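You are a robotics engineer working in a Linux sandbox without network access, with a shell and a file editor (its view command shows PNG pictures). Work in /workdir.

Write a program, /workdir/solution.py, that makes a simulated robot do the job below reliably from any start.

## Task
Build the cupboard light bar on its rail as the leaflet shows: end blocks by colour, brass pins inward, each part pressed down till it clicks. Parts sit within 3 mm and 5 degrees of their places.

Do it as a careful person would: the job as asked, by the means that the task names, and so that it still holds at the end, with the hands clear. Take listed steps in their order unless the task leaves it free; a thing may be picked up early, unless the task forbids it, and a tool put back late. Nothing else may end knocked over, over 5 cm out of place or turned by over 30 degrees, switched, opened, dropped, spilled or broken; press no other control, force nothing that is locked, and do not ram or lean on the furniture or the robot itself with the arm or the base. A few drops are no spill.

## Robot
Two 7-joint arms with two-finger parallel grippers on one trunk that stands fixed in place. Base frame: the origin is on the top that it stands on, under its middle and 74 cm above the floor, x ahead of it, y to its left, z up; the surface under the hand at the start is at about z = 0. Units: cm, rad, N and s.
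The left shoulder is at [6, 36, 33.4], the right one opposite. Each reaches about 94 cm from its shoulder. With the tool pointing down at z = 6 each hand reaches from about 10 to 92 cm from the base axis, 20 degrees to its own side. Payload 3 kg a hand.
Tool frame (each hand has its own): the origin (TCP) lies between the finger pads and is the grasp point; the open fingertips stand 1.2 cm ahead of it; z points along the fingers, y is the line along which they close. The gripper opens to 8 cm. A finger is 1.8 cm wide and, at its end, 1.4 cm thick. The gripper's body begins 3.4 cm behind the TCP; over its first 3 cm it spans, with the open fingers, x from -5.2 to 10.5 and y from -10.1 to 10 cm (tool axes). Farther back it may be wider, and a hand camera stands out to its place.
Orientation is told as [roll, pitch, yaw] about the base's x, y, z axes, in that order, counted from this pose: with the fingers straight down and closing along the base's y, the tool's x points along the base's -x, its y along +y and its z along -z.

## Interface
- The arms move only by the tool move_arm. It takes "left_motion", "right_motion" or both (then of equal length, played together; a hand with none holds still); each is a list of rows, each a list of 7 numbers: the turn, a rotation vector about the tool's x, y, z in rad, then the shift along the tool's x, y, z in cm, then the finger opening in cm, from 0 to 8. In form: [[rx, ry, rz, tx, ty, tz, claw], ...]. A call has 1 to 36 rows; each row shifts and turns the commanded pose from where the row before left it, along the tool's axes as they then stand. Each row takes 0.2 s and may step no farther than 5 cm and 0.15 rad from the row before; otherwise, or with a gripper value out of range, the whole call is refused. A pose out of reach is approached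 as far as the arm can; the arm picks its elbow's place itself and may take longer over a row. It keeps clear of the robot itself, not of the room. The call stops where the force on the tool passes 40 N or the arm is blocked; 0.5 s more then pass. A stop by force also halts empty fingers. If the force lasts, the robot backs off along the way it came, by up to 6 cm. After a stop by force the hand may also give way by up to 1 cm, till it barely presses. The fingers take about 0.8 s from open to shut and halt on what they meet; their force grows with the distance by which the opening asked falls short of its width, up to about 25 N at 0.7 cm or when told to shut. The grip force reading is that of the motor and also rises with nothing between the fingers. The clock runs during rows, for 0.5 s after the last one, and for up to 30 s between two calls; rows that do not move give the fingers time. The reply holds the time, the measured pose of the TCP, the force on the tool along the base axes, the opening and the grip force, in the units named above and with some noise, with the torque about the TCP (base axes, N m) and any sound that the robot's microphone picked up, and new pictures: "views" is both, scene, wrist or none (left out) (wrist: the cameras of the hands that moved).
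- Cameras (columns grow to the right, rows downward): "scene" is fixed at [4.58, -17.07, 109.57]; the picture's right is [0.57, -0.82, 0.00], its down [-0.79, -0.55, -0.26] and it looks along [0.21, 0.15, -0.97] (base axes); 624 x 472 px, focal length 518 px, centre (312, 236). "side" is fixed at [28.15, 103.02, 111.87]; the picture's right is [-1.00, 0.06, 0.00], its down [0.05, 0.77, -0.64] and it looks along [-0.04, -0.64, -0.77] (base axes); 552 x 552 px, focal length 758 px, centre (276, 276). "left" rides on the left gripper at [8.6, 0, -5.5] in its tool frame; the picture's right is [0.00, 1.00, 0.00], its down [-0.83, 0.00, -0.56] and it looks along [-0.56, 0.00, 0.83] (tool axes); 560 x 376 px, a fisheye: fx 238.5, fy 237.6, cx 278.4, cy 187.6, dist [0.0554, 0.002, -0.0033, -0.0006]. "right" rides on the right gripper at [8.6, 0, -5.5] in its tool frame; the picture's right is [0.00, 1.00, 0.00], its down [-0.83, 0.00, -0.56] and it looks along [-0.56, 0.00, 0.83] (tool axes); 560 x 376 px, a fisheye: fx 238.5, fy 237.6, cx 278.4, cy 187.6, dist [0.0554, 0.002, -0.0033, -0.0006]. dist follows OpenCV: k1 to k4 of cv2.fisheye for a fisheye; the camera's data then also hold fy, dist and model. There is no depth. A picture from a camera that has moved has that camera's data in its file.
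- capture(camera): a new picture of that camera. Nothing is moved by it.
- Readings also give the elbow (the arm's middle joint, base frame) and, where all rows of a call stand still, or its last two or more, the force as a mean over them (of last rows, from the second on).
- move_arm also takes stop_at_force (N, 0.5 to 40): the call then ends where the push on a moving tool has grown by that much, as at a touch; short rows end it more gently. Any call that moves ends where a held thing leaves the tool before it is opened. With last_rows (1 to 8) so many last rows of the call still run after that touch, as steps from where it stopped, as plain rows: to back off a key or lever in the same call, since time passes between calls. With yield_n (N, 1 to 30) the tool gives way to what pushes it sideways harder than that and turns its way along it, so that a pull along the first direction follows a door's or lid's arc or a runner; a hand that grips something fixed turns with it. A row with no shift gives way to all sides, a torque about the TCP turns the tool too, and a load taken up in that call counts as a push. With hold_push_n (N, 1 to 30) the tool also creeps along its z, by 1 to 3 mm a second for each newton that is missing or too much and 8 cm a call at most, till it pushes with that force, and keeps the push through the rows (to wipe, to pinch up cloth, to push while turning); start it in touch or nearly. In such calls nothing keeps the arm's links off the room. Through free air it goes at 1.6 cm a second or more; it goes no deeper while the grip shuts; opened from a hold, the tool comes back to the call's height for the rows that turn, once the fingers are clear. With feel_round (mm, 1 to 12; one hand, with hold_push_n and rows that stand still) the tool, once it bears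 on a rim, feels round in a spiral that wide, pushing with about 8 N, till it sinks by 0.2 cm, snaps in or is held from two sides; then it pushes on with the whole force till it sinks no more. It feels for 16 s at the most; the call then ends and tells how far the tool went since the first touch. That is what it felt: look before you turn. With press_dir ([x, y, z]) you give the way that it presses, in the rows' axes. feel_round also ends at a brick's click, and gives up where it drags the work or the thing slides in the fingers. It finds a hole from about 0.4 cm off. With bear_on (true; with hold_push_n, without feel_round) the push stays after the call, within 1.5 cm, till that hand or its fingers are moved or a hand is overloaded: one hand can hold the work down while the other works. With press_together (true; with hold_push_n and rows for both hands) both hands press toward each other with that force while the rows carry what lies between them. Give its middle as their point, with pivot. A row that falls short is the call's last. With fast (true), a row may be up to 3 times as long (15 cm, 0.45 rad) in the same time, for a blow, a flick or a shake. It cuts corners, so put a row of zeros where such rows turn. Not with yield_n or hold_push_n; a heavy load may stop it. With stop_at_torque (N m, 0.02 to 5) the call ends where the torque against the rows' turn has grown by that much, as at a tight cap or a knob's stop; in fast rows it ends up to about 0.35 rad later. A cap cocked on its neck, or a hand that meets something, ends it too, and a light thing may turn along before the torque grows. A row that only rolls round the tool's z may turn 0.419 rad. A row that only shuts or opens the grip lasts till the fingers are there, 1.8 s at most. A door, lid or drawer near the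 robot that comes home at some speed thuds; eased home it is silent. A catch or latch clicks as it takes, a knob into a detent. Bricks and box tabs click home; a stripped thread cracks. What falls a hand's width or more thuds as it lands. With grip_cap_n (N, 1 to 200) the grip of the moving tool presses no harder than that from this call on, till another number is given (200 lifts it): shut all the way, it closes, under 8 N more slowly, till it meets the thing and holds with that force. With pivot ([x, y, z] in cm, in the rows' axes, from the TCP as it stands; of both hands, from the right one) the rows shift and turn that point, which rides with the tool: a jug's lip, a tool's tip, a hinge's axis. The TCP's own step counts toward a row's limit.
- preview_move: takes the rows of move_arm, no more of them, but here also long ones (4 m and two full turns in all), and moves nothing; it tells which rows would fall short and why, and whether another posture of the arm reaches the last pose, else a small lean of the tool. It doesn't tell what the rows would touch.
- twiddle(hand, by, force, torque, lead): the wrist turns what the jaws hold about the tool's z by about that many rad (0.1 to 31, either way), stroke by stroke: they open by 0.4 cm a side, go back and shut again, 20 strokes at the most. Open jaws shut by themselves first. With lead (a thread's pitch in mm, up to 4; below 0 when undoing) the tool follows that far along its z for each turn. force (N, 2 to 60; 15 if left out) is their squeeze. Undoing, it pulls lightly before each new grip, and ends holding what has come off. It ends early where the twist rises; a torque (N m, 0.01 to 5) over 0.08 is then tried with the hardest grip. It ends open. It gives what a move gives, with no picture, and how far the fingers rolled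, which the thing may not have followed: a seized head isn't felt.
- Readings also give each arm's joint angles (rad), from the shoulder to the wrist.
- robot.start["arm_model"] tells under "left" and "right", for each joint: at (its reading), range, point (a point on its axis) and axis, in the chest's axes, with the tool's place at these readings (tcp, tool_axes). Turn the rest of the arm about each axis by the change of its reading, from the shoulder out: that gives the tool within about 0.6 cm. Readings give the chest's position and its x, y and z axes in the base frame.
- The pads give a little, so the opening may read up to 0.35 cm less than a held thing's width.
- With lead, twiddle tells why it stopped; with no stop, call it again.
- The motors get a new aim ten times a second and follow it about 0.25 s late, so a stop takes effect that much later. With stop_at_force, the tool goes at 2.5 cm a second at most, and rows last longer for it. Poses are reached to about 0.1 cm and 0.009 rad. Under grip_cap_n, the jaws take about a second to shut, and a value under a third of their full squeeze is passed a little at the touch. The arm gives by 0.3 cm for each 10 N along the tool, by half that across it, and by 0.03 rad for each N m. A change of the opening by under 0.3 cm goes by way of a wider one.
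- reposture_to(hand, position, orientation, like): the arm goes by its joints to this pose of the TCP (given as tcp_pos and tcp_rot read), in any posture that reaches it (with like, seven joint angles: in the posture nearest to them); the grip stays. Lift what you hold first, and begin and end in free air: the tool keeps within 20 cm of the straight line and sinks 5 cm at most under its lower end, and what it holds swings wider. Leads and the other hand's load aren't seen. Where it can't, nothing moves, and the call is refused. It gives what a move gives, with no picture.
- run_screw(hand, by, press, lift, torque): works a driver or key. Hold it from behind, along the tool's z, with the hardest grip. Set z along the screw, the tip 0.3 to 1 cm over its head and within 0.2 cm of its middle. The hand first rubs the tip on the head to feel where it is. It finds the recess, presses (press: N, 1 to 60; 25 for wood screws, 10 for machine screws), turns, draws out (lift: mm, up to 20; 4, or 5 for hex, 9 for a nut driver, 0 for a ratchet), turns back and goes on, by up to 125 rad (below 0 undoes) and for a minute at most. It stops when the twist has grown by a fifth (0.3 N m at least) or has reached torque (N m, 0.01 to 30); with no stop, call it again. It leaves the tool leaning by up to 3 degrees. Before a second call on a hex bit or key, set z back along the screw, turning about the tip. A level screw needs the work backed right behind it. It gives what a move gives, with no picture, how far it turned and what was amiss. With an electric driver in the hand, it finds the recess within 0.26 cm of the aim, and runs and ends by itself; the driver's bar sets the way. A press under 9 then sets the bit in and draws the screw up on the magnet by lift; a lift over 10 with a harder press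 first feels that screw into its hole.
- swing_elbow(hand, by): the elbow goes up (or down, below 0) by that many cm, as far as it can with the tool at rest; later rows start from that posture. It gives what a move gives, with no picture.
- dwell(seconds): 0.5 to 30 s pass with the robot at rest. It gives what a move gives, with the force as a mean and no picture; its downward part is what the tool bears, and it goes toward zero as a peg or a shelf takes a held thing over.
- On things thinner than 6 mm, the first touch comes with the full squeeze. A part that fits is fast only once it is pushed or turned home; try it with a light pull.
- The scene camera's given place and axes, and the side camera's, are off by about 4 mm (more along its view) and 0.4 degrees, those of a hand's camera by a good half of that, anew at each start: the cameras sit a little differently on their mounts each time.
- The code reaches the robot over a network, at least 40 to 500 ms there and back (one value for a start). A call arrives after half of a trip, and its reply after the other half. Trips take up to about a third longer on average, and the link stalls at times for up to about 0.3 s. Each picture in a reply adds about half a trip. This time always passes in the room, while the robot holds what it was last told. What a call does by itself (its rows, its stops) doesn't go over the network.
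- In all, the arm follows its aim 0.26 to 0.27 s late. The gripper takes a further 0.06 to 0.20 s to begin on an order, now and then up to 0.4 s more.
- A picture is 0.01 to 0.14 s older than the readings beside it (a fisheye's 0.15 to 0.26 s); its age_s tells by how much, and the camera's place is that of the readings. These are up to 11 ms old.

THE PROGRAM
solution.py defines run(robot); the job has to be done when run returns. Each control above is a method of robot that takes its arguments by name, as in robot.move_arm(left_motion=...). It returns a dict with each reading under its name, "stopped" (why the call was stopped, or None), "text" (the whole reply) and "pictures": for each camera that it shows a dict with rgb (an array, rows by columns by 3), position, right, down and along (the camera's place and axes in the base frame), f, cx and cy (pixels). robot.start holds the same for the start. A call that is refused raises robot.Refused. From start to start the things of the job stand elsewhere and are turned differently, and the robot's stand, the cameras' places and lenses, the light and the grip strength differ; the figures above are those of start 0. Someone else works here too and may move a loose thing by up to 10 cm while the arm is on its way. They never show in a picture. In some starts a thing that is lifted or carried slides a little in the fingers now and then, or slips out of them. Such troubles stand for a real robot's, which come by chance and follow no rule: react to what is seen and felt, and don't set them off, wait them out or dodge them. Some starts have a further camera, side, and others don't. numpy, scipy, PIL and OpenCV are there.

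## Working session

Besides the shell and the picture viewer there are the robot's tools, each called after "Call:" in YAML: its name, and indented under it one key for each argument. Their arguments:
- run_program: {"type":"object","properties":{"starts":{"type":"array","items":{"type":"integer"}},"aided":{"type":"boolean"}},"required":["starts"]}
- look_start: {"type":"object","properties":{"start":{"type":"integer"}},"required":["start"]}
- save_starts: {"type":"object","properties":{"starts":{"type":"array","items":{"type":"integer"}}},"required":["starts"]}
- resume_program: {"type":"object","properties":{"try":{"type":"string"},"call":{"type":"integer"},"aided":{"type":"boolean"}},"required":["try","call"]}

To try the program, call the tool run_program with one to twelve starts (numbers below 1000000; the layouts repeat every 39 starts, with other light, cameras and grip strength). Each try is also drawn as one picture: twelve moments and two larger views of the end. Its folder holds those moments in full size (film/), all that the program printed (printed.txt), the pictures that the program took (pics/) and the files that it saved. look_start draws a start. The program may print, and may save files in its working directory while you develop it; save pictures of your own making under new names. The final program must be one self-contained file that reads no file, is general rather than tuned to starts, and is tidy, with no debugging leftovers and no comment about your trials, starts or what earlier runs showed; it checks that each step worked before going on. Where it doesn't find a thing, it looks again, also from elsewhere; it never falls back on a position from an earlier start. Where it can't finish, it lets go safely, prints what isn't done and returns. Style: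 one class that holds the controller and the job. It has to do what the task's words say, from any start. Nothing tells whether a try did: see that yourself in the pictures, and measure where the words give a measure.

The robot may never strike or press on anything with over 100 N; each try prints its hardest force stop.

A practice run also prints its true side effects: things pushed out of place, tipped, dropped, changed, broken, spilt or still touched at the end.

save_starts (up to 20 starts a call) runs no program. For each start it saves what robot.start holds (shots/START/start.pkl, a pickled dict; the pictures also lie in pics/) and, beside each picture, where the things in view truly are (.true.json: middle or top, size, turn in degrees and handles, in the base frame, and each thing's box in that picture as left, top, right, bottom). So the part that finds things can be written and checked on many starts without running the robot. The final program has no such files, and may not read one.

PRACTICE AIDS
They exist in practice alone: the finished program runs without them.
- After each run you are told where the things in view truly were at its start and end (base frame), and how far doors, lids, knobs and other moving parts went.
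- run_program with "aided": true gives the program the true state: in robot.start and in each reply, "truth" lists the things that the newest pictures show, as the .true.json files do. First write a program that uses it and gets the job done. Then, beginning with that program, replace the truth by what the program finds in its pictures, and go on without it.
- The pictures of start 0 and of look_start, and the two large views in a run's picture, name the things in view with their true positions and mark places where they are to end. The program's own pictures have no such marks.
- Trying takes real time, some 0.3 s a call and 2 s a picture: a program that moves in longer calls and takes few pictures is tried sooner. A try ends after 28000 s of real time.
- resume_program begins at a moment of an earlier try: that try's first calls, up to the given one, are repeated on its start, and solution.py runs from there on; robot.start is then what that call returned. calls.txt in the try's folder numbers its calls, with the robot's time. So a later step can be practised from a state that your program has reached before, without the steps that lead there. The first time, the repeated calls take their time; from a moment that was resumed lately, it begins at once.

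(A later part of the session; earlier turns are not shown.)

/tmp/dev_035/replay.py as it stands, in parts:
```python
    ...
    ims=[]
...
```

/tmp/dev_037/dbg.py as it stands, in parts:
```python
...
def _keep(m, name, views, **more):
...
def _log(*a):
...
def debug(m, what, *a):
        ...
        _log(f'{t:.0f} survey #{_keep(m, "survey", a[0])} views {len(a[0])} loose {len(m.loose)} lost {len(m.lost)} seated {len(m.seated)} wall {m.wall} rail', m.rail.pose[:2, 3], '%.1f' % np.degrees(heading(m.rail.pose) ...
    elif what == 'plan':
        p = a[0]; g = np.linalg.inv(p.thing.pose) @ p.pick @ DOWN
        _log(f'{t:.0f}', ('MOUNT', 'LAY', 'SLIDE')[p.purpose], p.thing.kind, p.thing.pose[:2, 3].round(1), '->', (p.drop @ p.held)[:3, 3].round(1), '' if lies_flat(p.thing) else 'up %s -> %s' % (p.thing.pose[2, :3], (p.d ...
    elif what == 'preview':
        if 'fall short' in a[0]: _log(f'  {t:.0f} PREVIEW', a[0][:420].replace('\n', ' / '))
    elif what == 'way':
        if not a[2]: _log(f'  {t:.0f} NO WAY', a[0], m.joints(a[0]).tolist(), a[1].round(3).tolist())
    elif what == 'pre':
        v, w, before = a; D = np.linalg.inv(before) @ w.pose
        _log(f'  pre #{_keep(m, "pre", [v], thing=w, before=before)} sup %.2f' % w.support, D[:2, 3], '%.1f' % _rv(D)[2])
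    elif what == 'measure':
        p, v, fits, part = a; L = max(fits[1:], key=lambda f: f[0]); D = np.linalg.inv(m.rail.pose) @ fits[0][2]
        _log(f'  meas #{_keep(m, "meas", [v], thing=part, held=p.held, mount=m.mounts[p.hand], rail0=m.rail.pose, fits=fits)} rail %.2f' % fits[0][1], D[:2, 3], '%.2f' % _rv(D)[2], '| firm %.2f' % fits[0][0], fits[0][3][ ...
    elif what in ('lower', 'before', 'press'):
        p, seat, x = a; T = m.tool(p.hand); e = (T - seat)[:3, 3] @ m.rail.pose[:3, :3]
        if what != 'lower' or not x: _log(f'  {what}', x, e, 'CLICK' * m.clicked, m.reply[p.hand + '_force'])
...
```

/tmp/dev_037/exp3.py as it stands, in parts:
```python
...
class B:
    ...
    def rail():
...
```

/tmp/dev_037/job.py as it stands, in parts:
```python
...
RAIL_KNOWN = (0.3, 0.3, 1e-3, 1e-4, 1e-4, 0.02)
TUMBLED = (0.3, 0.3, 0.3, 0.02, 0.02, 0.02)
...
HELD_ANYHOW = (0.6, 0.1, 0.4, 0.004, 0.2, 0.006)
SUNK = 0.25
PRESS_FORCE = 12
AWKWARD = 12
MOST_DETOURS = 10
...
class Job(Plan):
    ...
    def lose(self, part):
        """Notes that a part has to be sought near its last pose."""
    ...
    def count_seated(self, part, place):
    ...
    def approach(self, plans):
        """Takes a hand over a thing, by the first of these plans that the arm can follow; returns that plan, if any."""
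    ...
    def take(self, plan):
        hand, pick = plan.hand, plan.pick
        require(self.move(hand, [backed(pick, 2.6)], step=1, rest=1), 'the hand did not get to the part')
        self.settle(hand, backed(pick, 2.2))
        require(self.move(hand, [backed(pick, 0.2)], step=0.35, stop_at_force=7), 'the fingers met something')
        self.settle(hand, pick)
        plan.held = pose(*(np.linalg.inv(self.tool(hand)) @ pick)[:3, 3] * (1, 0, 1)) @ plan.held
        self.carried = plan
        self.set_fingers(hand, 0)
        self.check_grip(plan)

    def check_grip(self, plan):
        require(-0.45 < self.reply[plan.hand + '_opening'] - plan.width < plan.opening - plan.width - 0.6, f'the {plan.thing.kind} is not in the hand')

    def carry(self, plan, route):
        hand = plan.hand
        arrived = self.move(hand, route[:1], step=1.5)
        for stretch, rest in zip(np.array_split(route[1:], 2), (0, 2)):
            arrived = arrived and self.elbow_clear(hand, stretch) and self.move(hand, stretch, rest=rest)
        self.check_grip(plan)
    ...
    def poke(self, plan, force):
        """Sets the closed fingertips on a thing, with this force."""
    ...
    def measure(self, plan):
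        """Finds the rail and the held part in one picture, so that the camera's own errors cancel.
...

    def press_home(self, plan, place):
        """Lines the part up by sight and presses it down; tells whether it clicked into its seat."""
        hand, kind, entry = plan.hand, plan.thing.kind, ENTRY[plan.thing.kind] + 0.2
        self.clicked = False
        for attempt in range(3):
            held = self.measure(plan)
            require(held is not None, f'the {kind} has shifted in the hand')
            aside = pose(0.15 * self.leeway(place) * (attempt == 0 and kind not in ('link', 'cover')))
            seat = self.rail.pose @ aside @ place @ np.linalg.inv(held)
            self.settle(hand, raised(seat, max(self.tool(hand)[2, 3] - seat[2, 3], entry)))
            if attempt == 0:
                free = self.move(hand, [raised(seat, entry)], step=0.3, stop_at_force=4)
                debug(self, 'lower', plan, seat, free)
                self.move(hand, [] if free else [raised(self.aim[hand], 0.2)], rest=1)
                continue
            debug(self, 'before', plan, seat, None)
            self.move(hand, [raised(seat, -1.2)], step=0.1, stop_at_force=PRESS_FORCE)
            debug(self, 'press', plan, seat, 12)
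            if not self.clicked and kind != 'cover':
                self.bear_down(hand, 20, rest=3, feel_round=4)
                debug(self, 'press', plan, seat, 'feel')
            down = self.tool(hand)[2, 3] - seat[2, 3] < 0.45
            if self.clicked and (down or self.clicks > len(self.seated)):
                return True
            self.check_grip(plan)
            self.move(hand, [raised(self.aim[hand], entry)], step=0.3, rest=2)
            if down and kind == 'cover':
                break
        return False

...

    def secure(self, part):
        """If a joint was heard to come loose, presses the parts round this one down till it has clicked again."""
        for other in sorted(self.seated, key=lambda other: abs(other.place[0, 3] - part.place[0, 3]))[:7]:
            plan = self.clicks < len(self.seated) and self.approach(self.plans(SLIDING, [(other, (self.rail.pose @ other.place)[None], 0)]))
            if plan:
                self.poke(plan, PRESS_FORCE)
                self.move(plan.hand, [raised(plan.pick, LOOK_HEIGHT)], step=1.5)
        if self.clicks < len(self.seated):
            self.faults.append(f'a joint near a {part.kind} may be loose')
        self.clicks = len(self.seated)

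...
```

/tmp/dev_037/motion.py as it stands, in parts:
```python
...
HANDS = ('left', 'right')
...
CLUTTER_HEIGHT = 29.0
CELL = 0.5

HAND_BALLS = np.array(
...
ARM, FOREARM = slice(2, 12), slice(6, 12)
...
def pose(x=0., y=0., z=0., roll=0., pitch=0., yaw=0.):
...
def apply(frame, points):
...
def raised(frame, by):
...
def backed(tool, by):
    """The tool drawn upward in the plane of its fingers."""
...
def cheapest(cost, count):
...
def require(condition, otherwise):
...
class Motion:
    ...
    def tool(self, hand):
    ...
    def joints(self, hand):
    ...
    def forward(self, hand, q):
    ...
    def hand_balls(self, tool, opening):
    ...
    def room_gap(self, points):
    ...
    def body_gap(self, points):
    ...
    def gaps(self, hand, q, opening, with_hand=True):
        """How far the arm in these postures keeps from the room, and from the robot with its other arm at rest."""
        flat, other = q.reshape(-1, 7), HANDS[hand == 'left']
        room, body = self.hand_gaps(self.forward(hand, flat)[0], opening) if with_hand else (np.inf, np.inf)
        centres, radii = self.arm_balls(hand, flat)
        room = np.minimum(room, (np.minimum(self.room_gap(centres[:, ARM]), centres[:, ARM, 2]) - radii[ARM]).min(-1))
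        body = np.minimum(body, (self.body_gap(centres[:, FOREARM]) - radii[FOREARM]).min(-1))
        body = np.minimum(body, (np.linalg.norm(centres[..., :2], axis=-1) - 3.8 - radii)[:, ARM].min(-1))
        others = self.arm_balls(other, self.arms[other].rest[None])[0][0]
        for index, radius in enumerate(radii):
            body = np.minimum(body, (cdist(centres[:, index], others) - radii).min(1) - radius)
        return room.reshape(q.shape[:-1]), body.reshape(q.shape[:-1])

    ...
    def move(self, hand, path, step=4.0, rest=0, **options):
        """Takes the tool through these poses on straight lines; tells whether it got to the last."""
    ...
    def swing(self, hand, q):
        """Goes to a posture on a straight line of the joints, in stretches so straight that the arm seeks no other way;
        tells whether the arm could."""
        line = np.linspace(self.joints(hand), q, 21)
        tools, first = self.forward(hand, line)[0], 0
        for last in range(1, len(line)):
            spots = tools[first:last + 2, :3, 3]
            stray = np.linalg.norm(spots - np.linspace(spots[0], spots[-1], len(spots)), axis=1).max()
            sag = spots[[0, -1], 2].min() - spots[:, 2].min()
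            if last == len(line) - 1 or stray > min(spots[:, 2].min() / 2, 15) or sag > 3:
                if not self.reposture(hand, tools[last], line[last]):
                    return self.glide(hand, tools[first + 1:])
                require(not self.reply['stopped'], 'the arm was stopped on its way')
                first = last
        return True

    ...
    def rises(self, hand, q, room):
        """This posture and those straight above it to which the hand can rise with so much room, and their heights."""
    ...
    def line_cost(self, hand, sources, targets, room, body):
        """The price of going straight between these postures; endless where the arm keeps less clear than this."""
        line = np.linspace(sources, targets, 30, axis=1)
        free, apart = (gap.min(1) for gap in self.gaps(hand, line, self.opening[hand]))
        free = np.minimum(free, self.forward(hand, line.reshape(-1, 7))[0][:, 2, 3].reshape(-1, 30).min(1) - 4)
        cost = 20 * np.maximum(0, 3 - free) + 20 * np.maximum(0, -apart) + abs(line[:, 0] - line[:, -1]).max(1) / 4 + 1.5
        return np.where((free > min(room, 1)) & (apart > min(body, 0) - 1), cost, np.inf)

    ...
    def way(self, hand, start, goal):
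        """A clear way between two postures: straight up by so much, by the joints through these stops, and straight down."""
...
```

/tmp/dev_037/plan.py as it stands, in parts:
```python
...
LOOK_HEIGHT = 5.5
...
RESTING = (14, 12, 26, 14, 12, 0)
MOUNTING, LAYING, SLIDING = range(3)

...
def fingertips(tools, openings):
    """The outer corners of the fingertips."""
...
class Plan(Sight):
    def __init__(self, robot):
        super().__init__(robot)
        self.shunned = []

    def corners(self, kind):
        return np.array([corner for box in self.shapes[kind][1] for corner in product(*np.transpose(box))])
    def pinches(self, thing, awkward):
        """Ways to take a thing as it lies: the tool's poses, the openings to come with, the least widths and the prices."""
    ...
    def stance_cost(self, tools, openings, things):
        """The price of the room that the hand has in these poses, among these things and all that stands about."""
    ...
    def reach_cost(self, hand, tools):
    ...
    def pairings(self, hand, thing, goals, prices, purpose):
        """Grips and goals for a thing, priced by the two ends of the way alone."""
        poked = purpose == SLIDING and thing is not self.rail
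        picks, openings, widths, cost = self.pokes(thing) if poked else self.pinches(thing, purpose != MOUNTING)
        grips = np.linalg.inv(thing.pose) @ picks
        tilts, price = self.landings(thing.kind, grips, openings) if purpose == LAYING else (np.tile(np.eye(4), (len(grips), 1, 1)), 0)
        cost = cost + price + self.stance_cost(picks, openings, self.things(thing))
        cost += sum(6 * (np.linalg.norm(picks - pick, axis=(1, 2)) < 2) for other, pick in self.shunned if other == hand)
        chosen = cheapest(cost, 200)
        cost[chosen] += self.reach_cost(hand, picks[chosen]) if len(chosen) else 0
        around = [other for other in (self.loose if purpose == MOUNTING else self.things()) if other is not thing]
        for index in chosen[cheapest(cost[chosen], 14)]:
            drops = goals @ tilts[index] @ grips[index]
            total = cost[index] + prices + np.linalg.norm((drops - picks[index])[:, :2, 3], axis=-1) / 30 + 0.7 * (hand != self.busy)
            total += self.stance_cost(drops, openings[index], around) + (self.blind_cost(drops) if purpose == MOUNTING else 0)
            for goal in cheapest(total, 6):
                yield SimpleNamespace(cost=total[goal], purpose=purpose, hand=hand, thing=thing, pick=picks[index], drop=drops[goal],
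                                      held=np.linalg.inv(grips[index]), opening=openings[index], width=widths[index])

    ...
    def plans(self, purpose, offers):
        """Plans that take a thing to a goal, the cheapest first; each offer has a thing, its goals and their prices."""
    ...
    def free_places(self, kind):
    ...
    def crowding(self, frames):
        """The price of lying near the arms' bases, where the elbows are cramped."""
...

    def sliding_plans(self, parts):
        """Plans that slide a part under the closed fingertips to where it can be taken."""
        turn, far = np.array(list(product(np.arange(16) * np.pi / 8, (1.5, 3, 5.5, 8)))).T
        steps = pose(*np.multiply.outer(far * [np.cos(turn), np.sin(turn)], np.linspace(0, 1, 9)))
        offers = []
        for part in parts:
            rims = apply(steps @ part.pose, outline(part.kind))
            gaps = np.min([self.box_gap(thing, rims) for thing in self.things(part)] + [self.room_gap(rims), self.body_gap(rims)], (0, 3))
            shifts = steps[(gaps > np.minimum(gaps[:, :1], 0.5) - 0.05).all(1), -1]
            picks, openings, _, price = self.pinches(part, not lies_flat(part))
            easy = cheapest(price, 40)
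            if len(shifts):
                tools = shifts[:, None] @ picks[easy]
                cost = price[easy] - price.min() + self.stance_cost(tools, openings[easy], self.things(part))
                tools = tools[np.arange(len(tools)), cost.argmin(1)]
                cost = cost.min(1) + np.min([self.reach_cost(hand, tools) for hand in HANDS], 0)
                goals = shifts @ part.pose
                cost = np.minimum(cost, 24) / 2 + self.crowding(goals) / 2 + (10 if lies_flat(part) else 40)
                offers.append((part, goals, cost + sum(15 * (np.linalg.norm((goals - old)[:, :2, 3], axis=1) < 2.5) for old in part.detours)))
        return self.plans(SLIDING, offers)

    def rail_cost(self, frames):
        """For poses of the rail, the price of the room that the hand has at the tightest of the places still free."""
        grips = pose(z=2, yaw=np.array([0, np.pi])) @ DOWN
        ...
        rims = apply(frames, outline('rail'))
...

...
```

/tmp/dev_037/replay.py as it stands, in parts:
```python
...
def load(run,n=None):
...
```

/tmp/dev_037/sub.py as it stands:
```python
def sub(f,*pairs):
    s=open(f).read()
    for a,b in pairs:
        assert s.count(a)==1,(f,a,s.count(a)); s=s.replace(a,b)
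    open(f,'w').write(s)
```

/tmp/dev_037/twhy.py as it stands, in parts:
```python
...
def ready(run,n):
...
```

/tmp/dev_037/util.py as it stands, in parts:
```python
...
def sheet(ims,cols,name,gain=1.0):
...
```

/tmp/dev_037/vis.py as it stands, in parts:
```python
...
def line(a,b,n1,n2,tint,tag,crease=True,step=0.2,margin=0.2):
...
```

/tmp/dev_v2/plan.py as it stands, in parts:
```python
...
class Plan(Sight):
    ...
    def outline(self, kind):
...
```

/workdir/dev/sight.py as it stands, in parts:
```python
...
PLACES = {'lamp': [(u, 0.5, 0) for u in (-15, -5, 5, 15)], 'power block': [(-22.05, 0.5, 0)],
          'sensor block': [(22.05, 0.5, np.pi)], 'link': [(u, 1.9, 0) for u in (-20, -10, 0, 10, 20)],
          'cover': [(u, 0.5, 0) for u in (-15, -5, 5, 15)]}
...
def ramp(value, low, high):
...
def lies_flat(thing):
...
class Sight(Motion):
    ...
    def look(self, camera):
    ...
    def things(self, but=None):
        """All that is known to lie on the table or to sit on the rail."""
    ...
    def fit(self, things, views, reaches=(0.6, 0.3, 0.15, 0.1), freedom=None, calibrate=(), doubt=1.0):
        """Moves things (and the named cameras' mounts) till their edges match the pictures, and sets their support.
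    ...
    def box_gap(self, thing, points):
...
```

View /workdir/dev/a.png

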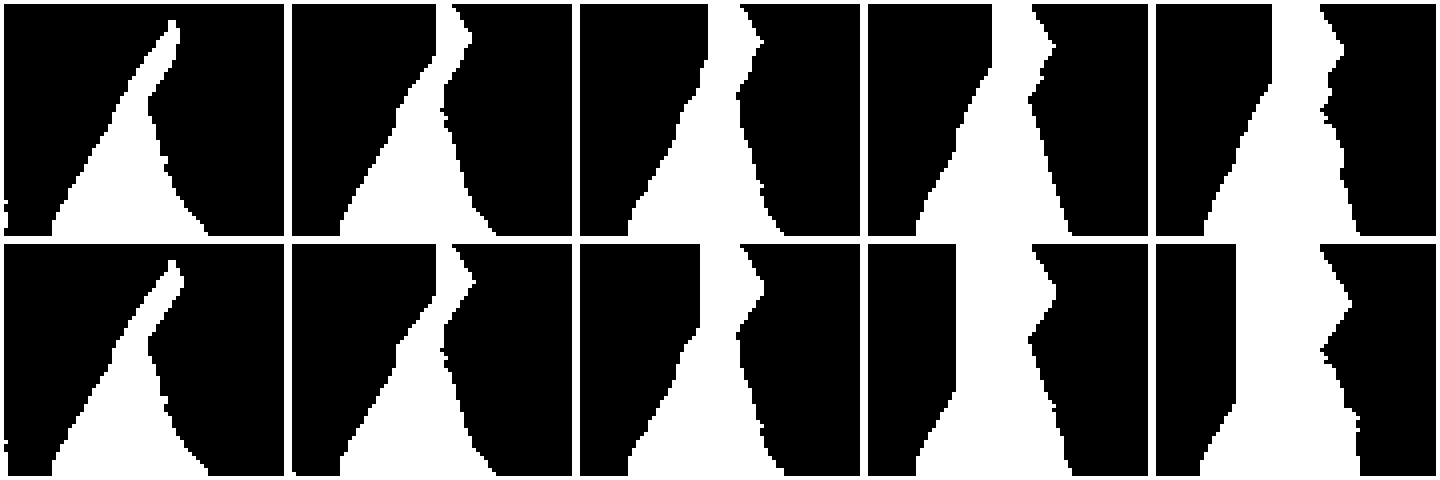

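```bash
cd /workdir/dev; cat > ed.py <<'E'
from sub import sub
import re
s=open('plan.py').read()
a=s.index("    def sliding_plans(self, parts):"); b=s.index("    def rail_cost(self, frames):")
s=s[:a]+'''    def tolls(self, part, shifts):
        """The price, for each cm, of sliding a part through these shifts from where it lies; it may push loose parts along."""
        rims = apply(shifts @ part.pose, outline(part.kind))
        firm = np.min([self.box_gap(self.rail, rims), self.room_gap(rims), self.body_gap(rims)], (0, -1))
        loose = np.min([self.box_gap(other, rims) for other in self.loose if other is not part] + [self.body_gap(rims)], (0, -1))
        free = firm > min(firm[len(firm) // 2, len(firm) // 2], 0.5) - 0.05
        return np.where(free, 0.15 + ramp(loose, 0.8, 0), 1e3)

    def taking_cost(self, part, shifts, tolls):
        """The price of taking a part after it has been slid by these shifts."""
        picks, openings, _, price = self.pinches(part, not lies_flat(part))
        easy = cheapest(price, 30)
        tools = shifts[:, None] @ picks[easy]
        cost = np.vstack([price[easy] - price.min() + self.stance_cost(batch, openings[easy], self.things(part)) for batch in np.array_split(tools, 8)])
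        tools, cost = tools[np.arange(len(tools)), cost.argmin(1)], cost.min(1)
        chosen = cheapest(cost + tolls, 150)
        reach = np.full(len(cost), np.inf)
        reach[chosen] = np.min([self.reach_cost(hand, tools[chosen]) for hand in HANDS], 0) if len(chosen) else 0
        return np.minimum(cost + reach, 30) / 2 + self.crowding(shifts @ part.pose) / 2

    def sliding_plans(self, parts):
        """Plans that slide a part under the closed fingertips along the best way to where it can be taken."""
        cells = np.indices((2 * LONGEST_SLIDE + 1,) * 2) - LONGEST_SLIDE
        shifts, far, offers = pose(*cells), np.hypot(*cells), []
        lines = np.linspace(0, cells, 2 * LONGEST_SLIDE, axis=1).round().astype(int) + LONGEST_SLIDE
        for part in parts:
            tolls = self.tolls(part, shifts)
            ahead, straight = np.full(tolls.shape, np.inf), tolls[tuple(lines)].mean(0) * far
            ahead[tolls < 9] = self.taking_cost(part, shifts[tolls < 9], far[tolls < 9] / 2)
            for _ in range(2 * LONGEST_SLIDE):
                ahead = np.minimum(ahead, ndimage.minimum_filter(ahead, 3) + 2 * tolls)
            goals = shifts @ part.pose
            cost = ahead + straight + sum(15 * (np.linalg.norm((goals - old)[..., :2, 3], axis=-1) < 2) for old in part.detours)
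            chosen = (straight < 20) & (far > 1.2) & ((cells.sum(0) % 2 == 0) | (far < 3))
            if chosen.any():
                offers.append((part, goals[chosen], cost[chosen] + (9 if lies_flat(part) else 39)))
        return self.plans(SLIDING, offers)

'''+s[b:]
open('plan.py','w').write(s)
sub('plan.py',
("MOUNTING, LAYING, SLIDING = range(3)","LONGEST_SLIDE = 14\nMOUNTING, LAYING, SLIDING = range(3)"),
("        self.shunned = []\n","        self.shunned = []\n        self.snags = []\n"),
("        chosen = cheapest(cost, 200)\n","        cost += sum(5 * (cdist(fingertips(picks, openings).reshape(-1, 3), snag).reshape(len(picks), -1).min(1) < 1.5) for snag in self.snags)\n        chosen = cheapest(cost, 200)\n"),
)
sub('job.py',
("""        require(self.move(hand, [backed(pick, 0.2)], step=0.35, stop_at_force=7), 'the fingers met something')
""","""        if not self.move(hand, [backed(pick, 0.2)], step=0.35, stop_at_force=7):
            self.snags.append(fingertips(pick, plan.opening))
            raise RuntimeError('the fingers met something')
"""),
("""        self.clicked = False
        for attempt in range(3):
            held = self.measure(plan)
""","""        for attempt in range(3):
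            self.clicked = False
            held = self.measure(plan)
"""),
("""            self.check_grip(plan)
            self.move(hand, [raised(self.aim[hand], entry)], step=0.3, rest=2)
            if down and kind == 'cover':
                break
""","""            self.check_grip(plan)
            pressed = self.aim[hand]
            for lift in (0.1, 0.3, entry):
                self.move(hand, [raised(pressed, lift)], step=0.3, rest=2)
                if self.clicks > len(self.seated):
                    self.move(hand, [pressed], step=0.1, stop_at_force=PRESS_FORCE)
                    return True
            if down and kind == 'cover':
                break
"""),
("""    def secure(self, part):
        \"\"\"If a joint was heard to come loose, presses the parts round this one down till it has clicked again.\"\"\"
        for other in sorted(self.seated, key=lambda other: abs(other.place[0, 3] - part.place[0, 3]))[:7]:
            plan = self.clicks < len(self.seated) and self.approach(self.plans(SLIDING, [(other, (self.rail.pose @ other.place)[None], 0)]))
            if plan:
                self.poke(plan, PRESS_FORCE)
                self.move(plan.hand, [raised(plan.pick, LOOK_HEIGHT)], step=1.5)
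""","""    def still_seated(self, part, hand):
        \"\"\"Looks whether a part is on the rail; one that isn't has to be sought and mounted again.\"\"\"
        view, self.seated = self.look(hand), [other for other in self.seated if other is not part]
        self.fit([self.rail], [view], (0.8, 0.4), [RAIL_KNOWN])
        part.pose = self.rail.pose @ part.place
        self.fit([self.rail, part], [view], (0.3, 0.2, 0.15), [RAIL_KNOWN, TUMBLED])
        debug(self, 'sits', view, part)
        there = part.support > 0.3 or part.evidence > -10
        self.count_seated(part, part.place) if there else self.lose(part)
        return there

    def secure(self, part):
        \"\"\"If a joint was heard to come loose, presses the parts round this one down till it has clicked again.\"\"\"
        for other in sorted(self.seated, key=lambda other: abs(other.place[0, 3] - part.place[0, 3]))[:7]:
            plan = self.clicks < len(self.seated) and self.approach(self.plans(SLIDING, [(other, (self.rail.pose @ other.place)[None], 0)]))
            if plan and self.still_seated(other, plan.hand):
                self.poke(plan, PRESS_FORCE)
                self.move(plan.hand, [raised(plan.pick, LOOK_HEIGHT)], step=1.5)
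                self.still_seated(other, plan.hand)
"""))
sub('motion.py',
("""                require(not self.reply['stopped'], 'the arm was stopped on its way')
                first = last
""","""                debug(self, 'swung', hand, line[first], line[last])
                require(not self.reply['stopped'], 'the arm was stopped on its way')
                first = last
"""))
sub('dbg.py',
("    elif what == 'pre':","""    elif what == 'swung':
        h, q0, q1 = a
        if m.reply['stopped'] or abs(m.joints(h) - q1).max() > 0.15: _log(f'  {t:.0f} SWUNG', h, q0, '->', q1, 'got', m.joints(h), 'gaps', [g.min().round(1) for g in m.gaps(h, np.linspace(q0, q1, 60), m.opening[h])], 'here', m.gaps(h, m.joints(h)[None], m.opening[h]))
    elif what == 'sits':
        v, p = a; D = np.linalg.inv(m.rail.pose @ p.place) @ p.pose
        _log(f'  {t:.0f} sits #{_keep(m, "sits", [v], thing=p)}', p.kind, p.place[0, 3], 'sup %.2f ev %d' % (p.support, p.evidence), D[:3, 3], 'rail %.2f' % m.rail.support)
    elif what == 'pre':"""))
E
python ed.py; rm -f /tmp/map_*; for n in 13 15 19 23 29; do python twhy.py 037_start19 $n 21.5 37.9 | grep -v "pinch\|poke"; done; python twhy.py 037_start30 40 15.7 41.1;  python twhy.py 037_start23 14 27.1 53.2; python twhy.py 037_start23 22 24.8 48.5
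```

```text
lamp [21.52 37.86] 96.0 wall 74.5
   SLIDE lamp [22. 38.] -> [18. 26.]  right cost 31.0 grip [-2.2  0.3  2.8] [-0.38  0.  ] [-0.38  0.  ] q [ 0.5  1.3  1.1  1.5 -0.9  0.8 -0.8] 2.5s
   SLIDE lamp [22. 38.] -> [18. 26.]  right cost 31.0 grip [-2.2  0.3  2.8] [-0.38  0.  ] [-0.38  0.  ] q [ 0.5  1.3  1.1  1.5 -0.9  0.8 -0.8] 2.5s
   SLIDE lamp [22. 38.] -> [19. 29.]  right cost 31.8 grip [-2.2  0.3  2.8] [-0.38  0.  ] [-0.38  0.  ] q [ 0.5  1.3  1.1  1.5 -0.9  0.8 -0.8] 2.5s
lamp [23.17 36.05] 96.0 wall 74.5
   SLIDE lamp [23. 36.] -> [16. 23.]  right cost 30.7 grip [0.3 0.3 2.8] [-0.38  0.  ] [-0.38  0.  ] q [ 0.5  1.3  1.1  1.4 -0.9  0.9 -0.8] 2.8s
   SLIDE lamp [23. 36.] -> [16. 23.]  right cost 30.7 grip [0.3 0.3 2.8] [-0.38  0.  ] [-0.38  0.  ] q [ 0.5  1.3  1.1  1.4 -0.9  0.9 -0.8] 2.8s
   SLIDE lamp [23. 36.] -> [17. 24.]  right cost 30.8 grip [0.3 0.3 2.8] [-0.38  0.  ] [-0.38  0.  ] q [ 0.5  1.3  1.1  1.4 -0.9  0.9 -0.8] 2.8s
lamp [23.62 39.2 ] 96.0 wall 74.5
   SLIDE lamp [24. 39.] -> [19. 28.]  left cost 34.8 grip [-0.2 -0.2  2.9] [0.85 0.  ] [0.85 0.  ] q [ 0.2  0.  -0.1  2.9 -0.5  1.  -0.1] 2.7s
   SLIDE lamp [24. 39.] -> [19. 28.]  left cost 34.8 grip [-0.2 -0.2  2.9] [0.85 0.  ] [0.85 0.  ] q [ 0.2  0.  -0.1  2.9 -0.5  1.  -0.1] 2.7s
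   SLIDE lamp [24. 39.] -> [18. 25.]  left cost 35.1 grip [-0.2 -0.2  2.9] [0.85 0.  ] [0.85 0.  ] q [ 0.2  0.  -0.1  2.9 -0.5  1.  -0.1] 2.7s
lamp [19.17 36.87] 95.0 wall 74.5
   SLIDE lamp [19. 37.] -> [22. 28.]  right cost 35.0 grip [-2.4  0.1  2.9] [-0.55 -0.  ] [-0.55  0.  ] q [ 0.7  1.   0.8  1.6 -0.2  0.7 -1.5] 2.2s
   SLIDE lamp [19. 37.] -> [22. 28.]  right cost 35.0 grip [-2.4  0.1  2.9] [-0.55 -0.  ] [-0.55  0.  ] q [ 0.7  1.   0.8  1.6 -0.2  0.7 -1.5] 2.2s
   SLIDE lamp [19. 37.] -> [22. 26.]  right cost 35.8 grip [-2.4  0.1  2.9] [-0.55 -0.  ] [-0.55  0.  ] q [ 0.7  1.   0.8  1.6 -0.2  0.7 -1.5] 2.2s
lamp [20.97 40.59] 96.0 wall 74.5
   SLIDE lamp [21. 41.] -> [21. 31.]  right cost 39.5 grip [-2.7 -0.2  2.9] [0.85 0.  ] [0.85 0.  ] q [1.2 0.9 0.  1.5 1.2 0.8 1.1] 4.9s
   SLIDE lamp [21. 41.] -> [21. 31.]  right cost 39.5 grip [-2.7 -0.2  2.9] [0.85 0.  ] [0.85 0.  ] q [1.2 0.9 0.  1.5 1.2 0.8 1.1] 4.9s
   SLIDE lamp [21. 41.] -> [19. 27.]  right cost 39.8 grip [-2.7 -0.2  2.9] [0.85 0.  ] [0.85 0.  ] q [1.2 0.9 0.  1.5 1.2 0.8 1.1] 4.9s
link [15.73 41.13] 156.0 wall 74.5
   pinch 540 room ok 262 body ok 0 best body -1.1 both 0 best min -1.1 stance ok 0 
   poke 15 room ok 15 body ok 15 best body 0.4 both 15 best min 0.4 stance ok 15 | left ik 108 room 107 body 98 best 32.1 | right ik 34 room 34 body 29 best 34.1 
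   SLIDE link [16. 41.] -> [18. 40.]  right cost 82.3 grip [-0.4 -0.4  3.3] [-0.68 -0.45] [-0.68 -0.45] q [ 0.9  1.4  0.8  0.9  0.   1.2 -2.4] 5.4s
   SLIDE link [16. 41.] -> [18. 40.]  right cost 82.3 grip [-0.4 -0.4  3.3] [-0.68 -0.45] [-0.68 -0.45] q [ 0.9  1.4  0.8  0.9  0.   1.2 -2.4] 5.4s
   SLIDE link [16. 41.] -> [18. 39.]  right cost 82.8 grip [-0.4 -0.4  3.3] [-0.68 -0.45] [-0.68 -0.45] q [ 0.9  1.4  0.8  0.9  0.   1.2 -2.4] 5.4s
lamp [27.08 53.22] 169.0 wall 64.5
   pinch 270 room ok 0 body ok 270 best body 15.3 both 0 best min -0.2 stance ok 0 
   poke 74 room ok 74 body ok 74 best body 10.1 both 74 best min 3.9 stance ok 74 | left ik 595 room 566 body 528 best 6.8 | right ik 0 room 0 body 0 best inf 
   SLIDE lamp [27. 53.] -> [28. 52.]  left cost 23.7 grip [-0.2  0.3  2.9] [0.85 0.  ] [0.85 0.  ] q [-0.1  0.  -0.2  3.  -1.4  0.9 -0.2] 2.0s
   SLIDE lamp [27. 53.] -> [28. 52.]  left cost 23.7 grip [-0.2  0.3  2.9] [0.85 0.  ] [0.85 0.  ] q [-0.1  0.  -0.2  3.  -1.4  0.9 -0.2] 2.0s
   SLIDE lamp [27. 53.] -> [31. 49.]  left cost 24.0 grip [-0.2  0.3  2.9] [0.85 0.  ] [0.85 0.  ] q [-0.5  0.   0.2  3.  -1.4  0.9 -0.2] 2.0s
lamp [24.83 48.51] 167.0 wall 65.5
   pinch 270 room ok 23 body ok 215 best body 11.9 both 23 best min 1.1 stance ok 18 | left ik 148 room 131 body 147 best 12.1 | right ik 0 room 0 body 0 best inf 
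   poke 271 room ok 271 body ok 271 best body 11.4 both 271 best min 4.5 stance ok 271 | left ik 2092 room 1863 body 1912 best 3.7 | right ik 330 room 330 body 127 best 9.1 
   SLIDE lamp [25. 49.] -> [30. 48.]  left cost 21.3 grip [-2.5 -0.   2.6] [0. 0.] [0. 0.] q [-1.4  0.3  1.2  2.8  2.3 -0.4 -0.5] 4.1s
   SLIDE lamp [25. 49.] -> [33. 47.]  left cost 21.3 grip [-2.5 -0.   2.6] [0. 0.] [0. 0.] q [-1.4  0.3  1.2  2.8  2.3 -0.4 -0.5] 4.1s
   SLIDE lamp [25. 49.] -> [34. 46.]  left cost 21.4 grip [-2.5 -0.   2.6] [0. 0.] [0. 0.] q [-1.5  0.3  1.2  2.8  2.3 -0.4 -0.5] 4.1s
```

```bash
cd /workdir/dev; cat > t30.py <<'E'
from replay import *
ims=[]
m,V,d=load('037_start30',73); ims.append(V[0].rgb[::1]); 
m,V,d=load('037_start30',81); ims.append(V[0].rgb)
print([ (v['cam'],v['read']['time']) for v in d['views']])
m2,V2,d2=load('037_start30',79); ims.append(V2[0].rgb); print(d2['views'][0]['read'])
util.sheet(ims,3,'a.png')
E
python t30.py; awk '$2>2500 && $2<2600' ../runs/037_start30/calls.txt | tr '\n' ';' | cut -c1-1500; grep -n "^2516" -A8 ../runs/037_start30/log.txt | cut -c1-250
```

```text
[('scene', 2557.1), ('left', 2557.1), ('right', 2557.1), ('left', 2564.0), ('left', 2568.1), ('left', 2570.9), ('left', 2577.3), ('left', 2580.9), ('left', 2584.9), ('left', 2588.6), ('left', 2591.8), ('right', 2600.4), ('right', 2605.3), ('right', 2609.4)]
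{'stopped': None, 'time': 2536.9, 'left_tcp_pos': [21.06, 6.54, 7.75], 'left_tcp_rot': [-0.003, -0.002, 1.162], 'left_force': [-0.1, 0.1, -0.1], 'left_ft_torque': [0.03, 0.01, -0.05], 'left_opening': 4.5, 'left_finger_force': 0.1, 'left_joint angles': [-0.604, 0.674, 1.377, 2.803, -1.342, 0.682, -3.122], 'left_elbow': [27.72, 41.28, 57.21], 'right_tcp_pos': [29.98, -50.02, 55.06], 'right_tcp_rot': [0.0, 0.0, -0.002], 'right_force': [0.7, 0.0, 0.9], 'right_ft_torque': [-0.02, 0.02, -0.02], 'right_opening': 7.98, 'right_finger_force': 0.0, 'right_joint angles': [-0.525, -0.819, -0.002, 2.217, -0.002, 1.744, -0.525], 'right_elbow': [-9.02, -27.58, 61.1], "left joints allow a turn about the tool's z of": [0.524, -1.745], 'chest position': [0.0, -0.01, 33.41], 'chest axes': [[1.0, 0.0, 0.0], [0.0, 1.0, 0.0], [0.0, 0.0, 1.0]]}
1065 2500.9 s reposture_to;1066 2503.4 s move_arm;1067 2504.5 s move_arm;1068 2504.9 s capture;1069 2506.9 s reposture_to;1070 2512.4 s move_arm;1071 2513.9 s move_arm;1072 2515.6 s move_arm;1073 2518.3 s move_arm;1074 2520.8 s reposture_to;1075 2524.1 s reposture_to;1076 2525.9 s move_arm;1077 2527.7 s move_arm;1078 2531.2 s reposture_to;1079 2533.5 s reposture_to;1080 2534.2 s preview_move;1081 2536.9 s move_arm;1082 2537.4 s preview_move;1083 2537.9 s capture;1084 2540.0 s move_arm;1085 2541.1 s reposture_to;1086 2543.2 s move_arm;1087 2545.0 s move_arm;1088 2547.1 s move_arm;1089 2549.1 s reposture_to;1090 2551.1 s reposture_to;1091 2554.0 s reposture_to;1092 2555.9 s move_arm;1093 2557.1 s reposture_to;1094 2557.5 s capture;1095 2558.2 s capture;1096 2558.9 s capture;1097 2564.0 s reposture_to;1098 2564.3 s capture;1099 2568.1 s reposture_to;1100 2568.5 s capture;1101 2570.9 s reposture_to;1102 2571.3 s capture;1103 2577.3 s reposture_to;1104 2577.8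 s capture;1105 2580.9 s reposture_to;1106 2581.3 s capture;1107 2584.9 s reposture_to;1108 2585.3 s capture;1109 2588.6 s reposture_to;1110 2589.0 s capture;1111 2591.8 s reposture_to;1112 2592.2 s capture;1113 2596.9 s reposture_to;
204:2516 MOUNT cover [21.   6.7] -> [28.2 10.   0.5]  left cost 10.9 grip [-0.   0.   2.2] [0. 0.] [ 0. -0.] q [-0.5  0.4  1.3  2.8 -1.1  0.4 -3.3]
205-  2534 it found no way there; nothing moved
206-  pre #79 sup 0.80 [-0.02  0.04] -0.2
207-  2543 SETBACK the fingers met something left (array([21.02,  6.62,  3.01]), 4.5)
208-  2655 tumbled #80 cover views 4 spot [21.05  6.68  1.15] middle [21.02  6.69  1.15] up [ 0. -0.  1.] yaw 67 sup 0.85 ev 251
209-2655 survey #81 views 14 loose 1 lost 0 seated 14 wall 76.0 rail [30.97 20.49] -93.1 sup 0.70 goal False cpu 493
210-2655 LAY cover [21.   6.7] -> [38.  12.5  0. ]  right cost 5.8 grip [0.  0.  2.2] [0. 0.] [0. 0.] q [ 0.6  0.3  0.5  2.5 -0.4  0.4 -1.2]
211-  pre #82 sup 0.78 [0.01 0.08] 0.1
212-2713 MOUNT cover [38.  12.5] -> [30.7 15.5  0.5]  right cost 1.1 grip [ 0.  -0.   2.2] [0. 0.] [ 0. -0.] q [ 1.   0.5  0.   2.1  0.   0.5 -0.6]
```

View /workdir/dev/a.png

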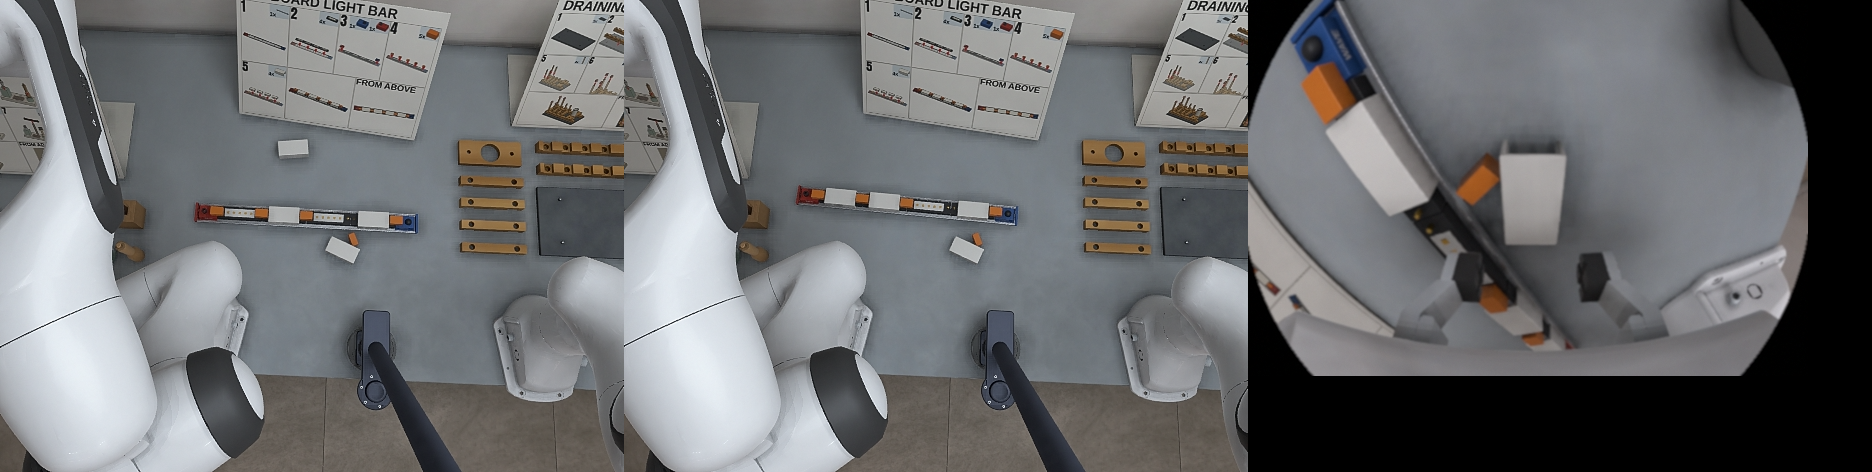

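```bash
cd /workdir/dev; cat > t30.py <<'E'
from twhy import *
m=ready('037_start30',73)
start=np.array([-0.604, 0.674, 1.377, 2.803, -1.342, 0.682, -3.122]); m.opening['left']=4.5
w=m.way('left',start,m.arms['left'].rest); up,stops,down=w; print(up,down,stops)
q=start
if up:
    ups,l=m.rises('left',start,0.3); q=ups[list(l).index(up)]
for s in stops:
    line=np.linspace(q,s,21); T=m.forward('left',line)[0]; c,r=m.hand_balls(T,4.5)
    print(np.c_[T[:,:3,3],(c[...,2]-r).min(1),*m.gaps('left',line,4.5)]); q=s
E
python t30.py
```

```text
4.2254766192472175 0 [[-0.53 -0.82 -0.    2.22 -0.    1.74 -0.53]]
[[21.08  6.52 12.   10.74  7.52  6.51]
 [24.09  9.62  9.96  8.63  6.86  7.71]
 [27.02 13.07  8.57  7.22  8.08  8.84]
 [29.81 16.76  7.86  6.26  8.85 10.17]
 [32.4  20.58  7.84  5.9   8.81 11.42]
 [34.74 24.42  8.5   6.18 10.56 12.69]
 [36.79 28.17  9.78  7.1   8.99 13.96]
 [38.52 31.76 11.63  7.98  8.36 15.24]
 [39.9  35.1  13.97  9.59  8.98 16.53]
 [40.91 38.15 16.74 12.1  10.89 17.75]
 [41.56 40.85 19.83 15.1  10.82 18.71]
 [41.85 43.2  23.18 18.88  9.26 18.68]
 [41.79 45.18 26.7  23.28  6.61 17.32]
 [41.4  46.8  30.33 27.83  9.04 16.07]
 [40.68 48.06 34.01 31.88  5.73 14.96]
 [39.65 49.01 37.7  35.93  8.27 14.  ]
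 [38.32 49.66 41.36 39.9  10.9  13.24]
 [36.69 50.04 44.94 43.53 14.53 12.71]
 [34.77 50.2  48.43 46.94 17.94 12.43]
 [32.54 50.18 51.8  50.36 21.36 12.43]
 [30.   50.   55.   53.75 24.75 12.72]]
```

```bash
cd /workdir/dev; cat > ed.py <<'E'
from sub import sub
sub('motion.py',
("""        free = np.minimum(free, self.forward(hand, line.reshape(-1, 7))[0][:, 2, 3].reshape(-1, 30).min(1) - 4)
        cost = 20 * np.maximum(0, 3 - free) + 20 * np.maximum(0, -apart) + abs(line[:, 0] - line[:, -1]).max(1) / 4 + 1.5
""","""        centres, radii = self.hand_balls(self.forward(hand, line.reshape(-1, 7))[0], self.opening[hand])
        lowest = (centres[..., 2] - radii).reshape(len(line), -1).min(1)
        free = np.minimum(free, lowest - PARTS_HEIGHT)
        cost = 20 * np.maximum(0, 3 - free) + 20 * np.maximum(0, -apart) + np.maximum(0, 13 - lowest) + abs(line[:, 0] - line[:, -1]).max(1) / 4 + 1.5
"""),
("CELL = 0.5\n","PARTS_HEIGHT = 3.3\nCELL = 0.5\n"),
("centres[:, ARM, 2]) - radii[ARM]).min(-1))","centres[:, ARM, 2] - PARTS_HEIGHT) - radii[ARM]).min(-1))"))
sub('plan.py',
("""            for _ in range(2 * LONGEST_SLIDE):
                ahead = np.minimum(ahead, ndimage.minimum_filter(ahead, 3) + 2 * tolls)
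            goals = shifts @ part.pose
            cost = ahead + straight +""","""            later = ahead + 4
            for _ in range(2 * LONGEST_SLIDE):
                later = np.minimum(later, ndimage.minimum_filter(later, 3) + 1.5 * tolls)
            goals = shifts @ part.pose
            cost = np.minimum(ahead, later) + straight +"""))
sub('job.py',
("""    def press_home(self, plan, place):
""","""    def is_home(self, hand, seat):
        \"\"\"One more snap than pops tells that the part is in; so does a snap with the part right down, when a neighbour popped.\"\"\"
        return self.clicks > len(self.seated) or self.clicked and self.tool(hand)[2, 3] - seat[2, 3] < SEATED_WITHIN

    def press_home(self, plan, place):
"""),
("""            if not self.clicked and kind != 'cover':
""","""            if not self.is_home(hand, seat) and kind != 'cover':
"""),
("""            down = self.tool(hand)[2, 3] - seat[2, 3] < 0.45
            if self.clicked and (down or self.clicks > len(self.seated)):
                return True
""","""            if self.is_home(hand, seat):
                return True
"""),
("            if down and kind == 'cover':\n","            if kind == 'cover' and pressed[2, 3] - seat[2, 3] < SEATED_WITHIN:\n"),
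("SUNK = 0.25\n","SUNK = 0.25\nSEATED_WITHIN = 0.45\n"))
E
python ed.py; python t30.py | head -3;  for n in 13 19; do python twhy.py 037_start19 $n 21.5 37.9 | grep -v "pinch\|poke"; done; python twhy.py 037_start23 14 27.1 53.2 | tail -3; grep -c "sits\|CLICKS" ../runs/03[2-7]*/log.txt | grep -v ":0"; sed -n '/def press_home/,/def mount/p' job.py
```

```text
28.225476619247218 0 [[-0.53 -0.82 -0.    2.22 -0.    1.74 -0.53]]
[[21.08  6.52 36.   34.74  8.88 10.35]
 [22.13  7.05 32.17 30.61  9.38 10.15]
lamp [21.52 37.86] 96.0 wall 74.5
   SLIDE lamp [22. 38.] -> [18. 26.]  right cost 32.1 grip [-2.2  0.3  2.8] [-0.38  0.  ] [-0.38  0.  ] q [ 0.5  1.3  1.1  1.5 -0.9  0.8 -0.8] 2.5s
   SLIDE lamp [22. 38.] -> [18. 26.]  right cost 32.1 grip [-2.2  0.3  2.8] [-0.38  0.  ] [-0.38  0.  ] q [ 0.5  1.3  1.1  1.5 -0.9  0.8 -0.8] 2.5s
   SLIDE lamp [22. 38.] -> [22. 26.]  right cost 32.6 grip [-2.2  0.3  2.8] [-0.38  0.  ] [-0.38  0.  ] q [ 0.5  1.3  1.1  1.5 -0.9  0.8 -0.8] 2.5s
lamp [23.62 39.2 ] 96.0 wall 74.5
   SLIDE lamp [24. 39.] -> [18. 25.]  left cost 35.3 grip [-0.2 -0.2  2.9] [0.85 0.  ] [0.85 0.  ] q [ 0.2  0.  -0.1  2.9 -0.5  1.  -0.1] 2.8s
   SLIDE lamp [24. 39.] -> [18. 25.]  left cost 35.3 grip [-0.2 -0.2  2.9] [0.85 0.  ] [0.85 0.  ] q [ 0.2  0.  -0.1  2.9 -0.5  1.  -0.1] 2.8s
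   SLIDE lamp [24. 39.] -> [22. 27.]  right cost 35.8 grip [-2.2  0.3  2.8] [-0.38  0.  ] [-0.38  0.  ] q [ 0.8  1.   0.7  1.4 -0.3  0.7 -1.1] 2.8s
   SLIDE lamp [27. 53.] -> [34. 46.]  left cost 26.7 grip [-0.2  0.3  2.9] [0.85 0.  ] [0.85 0.  ] q [-0.4  0.   0.1  3.  -1.4  0.9 -0.2] 2.0s
   SLIDE lamp [27. 53.] -> [34. 46.]  left cost 26.7 grip [-0.2  0.3  2.9] [0.85 0.  ] [0.85 0.  ] q [-0.4  0.   0.1  3.  -1.4  0.9 -0.2] 2.0s
   SLIDE lamp [27. 53.] -> [28. 52.]  left cost 26.9 grip [-0.2  0.3  2.9] [0.85 0.  ] [0.85 0.  ] q [-0.1  0.  -0.2  3.  -1.4  0.9 -0.2] 2.6s
../runs/035_start10/log.txt:1
../runs/035_start6/log.txt:5
../runs/037_start30/log.txt:1
    def press_home(self, plan, place):
        """Lines the part up by sight and presses it down; tells whether it clicked into its seat."""
        hand, kind, entry = plan.hand, plan.thing.kind, ENTRY[plan.thing.kind] + 0.2
        for attempt in range(3):
            self.clicked = False
            held = self.measure(plan)
            require(held is not None, f'the {kind} has shifted in the hand')
            aside = pose(0.15 * self.leeway(place) * (attempt == 0 and kind not in ('link', 'cover')))
            seat = self.rail.pose @ aside @ place @ np.linalg.inv(held)
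            self.settle(hand, raised(seat, max(self.tool(hand)[2, 3] - seat[2, 3], entry)))
            if attempt == 0:
                free = self.move(hand, [raised(seat, entry)], step=0.3, stop_at_force=4)
                debug(self, 'lower', plan, seat, free)
                self.move(hand, [] if free else [raised(self.aim[hand], 0.2)], rest=1)
                continue
            debug(self, 'before', plan, seat, None)
            self.move(hand, [raised(seat, -1.2)], step=0.1, stop_at_force=PRESS_FORCE)
            debug(self, 'press', plan, seat, 12)
            if not self.is_home(hand, seat) and kind != 'cover':
                self.bear_down(hand, 20, rest=3, feel_round=4)
                debug(self, 'press', plan, seat, 'feel')
            if self.is_home(hand, seat):
                return True
            self.check_grip(plan)
            pressed = self.aim[hand]
            for lift in (0.1, 0.3, entry):
                self.move(hand, [raised(pressed, lift)], step=0.3, rest=2)
                if self.clicks > len(self.seated):
                    self.move(hand, [pressed], step=0.1, stop_at_force=PRESS_FORCE)
                    return True
            if kind == 'cover' and pressed[2, 3] - seat[2, 3] < SEATED_WITHIN:
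                break
        return False

    def mount(self, plan):
```

```bash
cd /workdir/dev; cat > ed.py <<'E'
from sub import sub
sub('motion.py',("centres[:, ARM, 2] - PARTS_HEIGHT) - radii[ARM]).min(-1))","centres[:, ARM, 2]) - radii[ARM]).min(-1))"))
E
python ed.py; cat > tsits.py <<'E'
from replay import *
import job
res={}
fs=sorted(glob.glob('/workdir/runs/037_start*/*_meas.pkl'))[::4]
for f in fs:
    m,V,d=load(f); v=V[0]; m.look=lambda h:v
    tool=m.tool(v.camera); u=(np.linalg.inv(m.rail.pose)@tool)[0,3]; r0=m.rail.pose; seated=list(m.seated)
    fake=[SimpleNamespace(kind=k,place=p,pose=r0@p,fake=1) for k in PLACES for p in m.free_places(k) if 4<abs(p[0,3]-u)<8 and (k==d['thing'].kind or k=='link' and len(seated)>=6)]
    for p in [p for p in seated if abs(p.place[0,3]-u)<8 and not (p.kind=='lamp' and any(o.kind=='cover' and abs(o.place[0,3]-p.place[0,3])<1 for o in seated))]+fake:
        m.seated=list(seated); m.rail.pose=r0
        m.still_seated(p,v.camera)
        res.setdefault((p.kind,hasattr(p,'fake')),[]).append((round(p.support,2),int(p.evidence)))
for k in sorted(res): print(k,len(res[k]),sorted(res[k])[:14] if not k[1] else sorted(res[k])[-10:],np.median(res[k],0))
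E
python tsits.py
```

```text
('lamp', False) 78 [(np.float64(0.15), -54), (np.float64(0.19), -49), (np.float64(0.23), -44), (np.float64(0.23), -38), (np.float64(0.26), -34), (np.float64(0.29), -30), (np.float64(0.32), -20), (np.float64(0.32), -19), (np.float64(0.35), -23), (np.float64(0.37), -18), (np.float64(0.39), -10), (np.float64(0.39), -9), (np.float64(0.4), -11), (np.float64(0.4), -11)] [0.54 5.5 ]
('link', False) 52 [(np.float64(0.0), -40), (np.float64(0.0), -40), (np.float64(0.0), -40), (np.float64(0.0), -40), (np.float64(0.0), -40), (np.float64(0.0), -40), (np.float64(0.0), -40), (np.float64(0.0), -40), (np.float64(0.0), -40), (np.float64(0.0), -40), (np.float64(0.0), -40), (np.float64(0.0), -40), (np.float64(0.0), -40), (np.float64(0.0), -40)] [  0.29 -15.5 ]
('power block', False) 12 [(np.float64(0.0), -22), (np.float64(0.0), -22), (np.float64(0.0), -22), (np.float64(0.02), -21), (np.float64(0.02), -21), (np.float64(0.64), 7), (np.float64(0.73), 19), (np.float64(0.78), 14), (np.float64(0.82), 23), (np.float64(0.87), 11), (np.float64(0.91), 21), (np.float64(0.96), 24)] [0.69 9.  ]
('sensor block', False) 8 [(np.float64(0.55), 1), (np.float64(0.63), 4), (np.float64(0.69), 6), (np.float64(0.71), 11), (np.float64(0.83), 17), (np.float64(0.83), 17), (np.float64(0.9), 21), (np.float64(0.92), 30)] [ 0.77 14.  ]
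```

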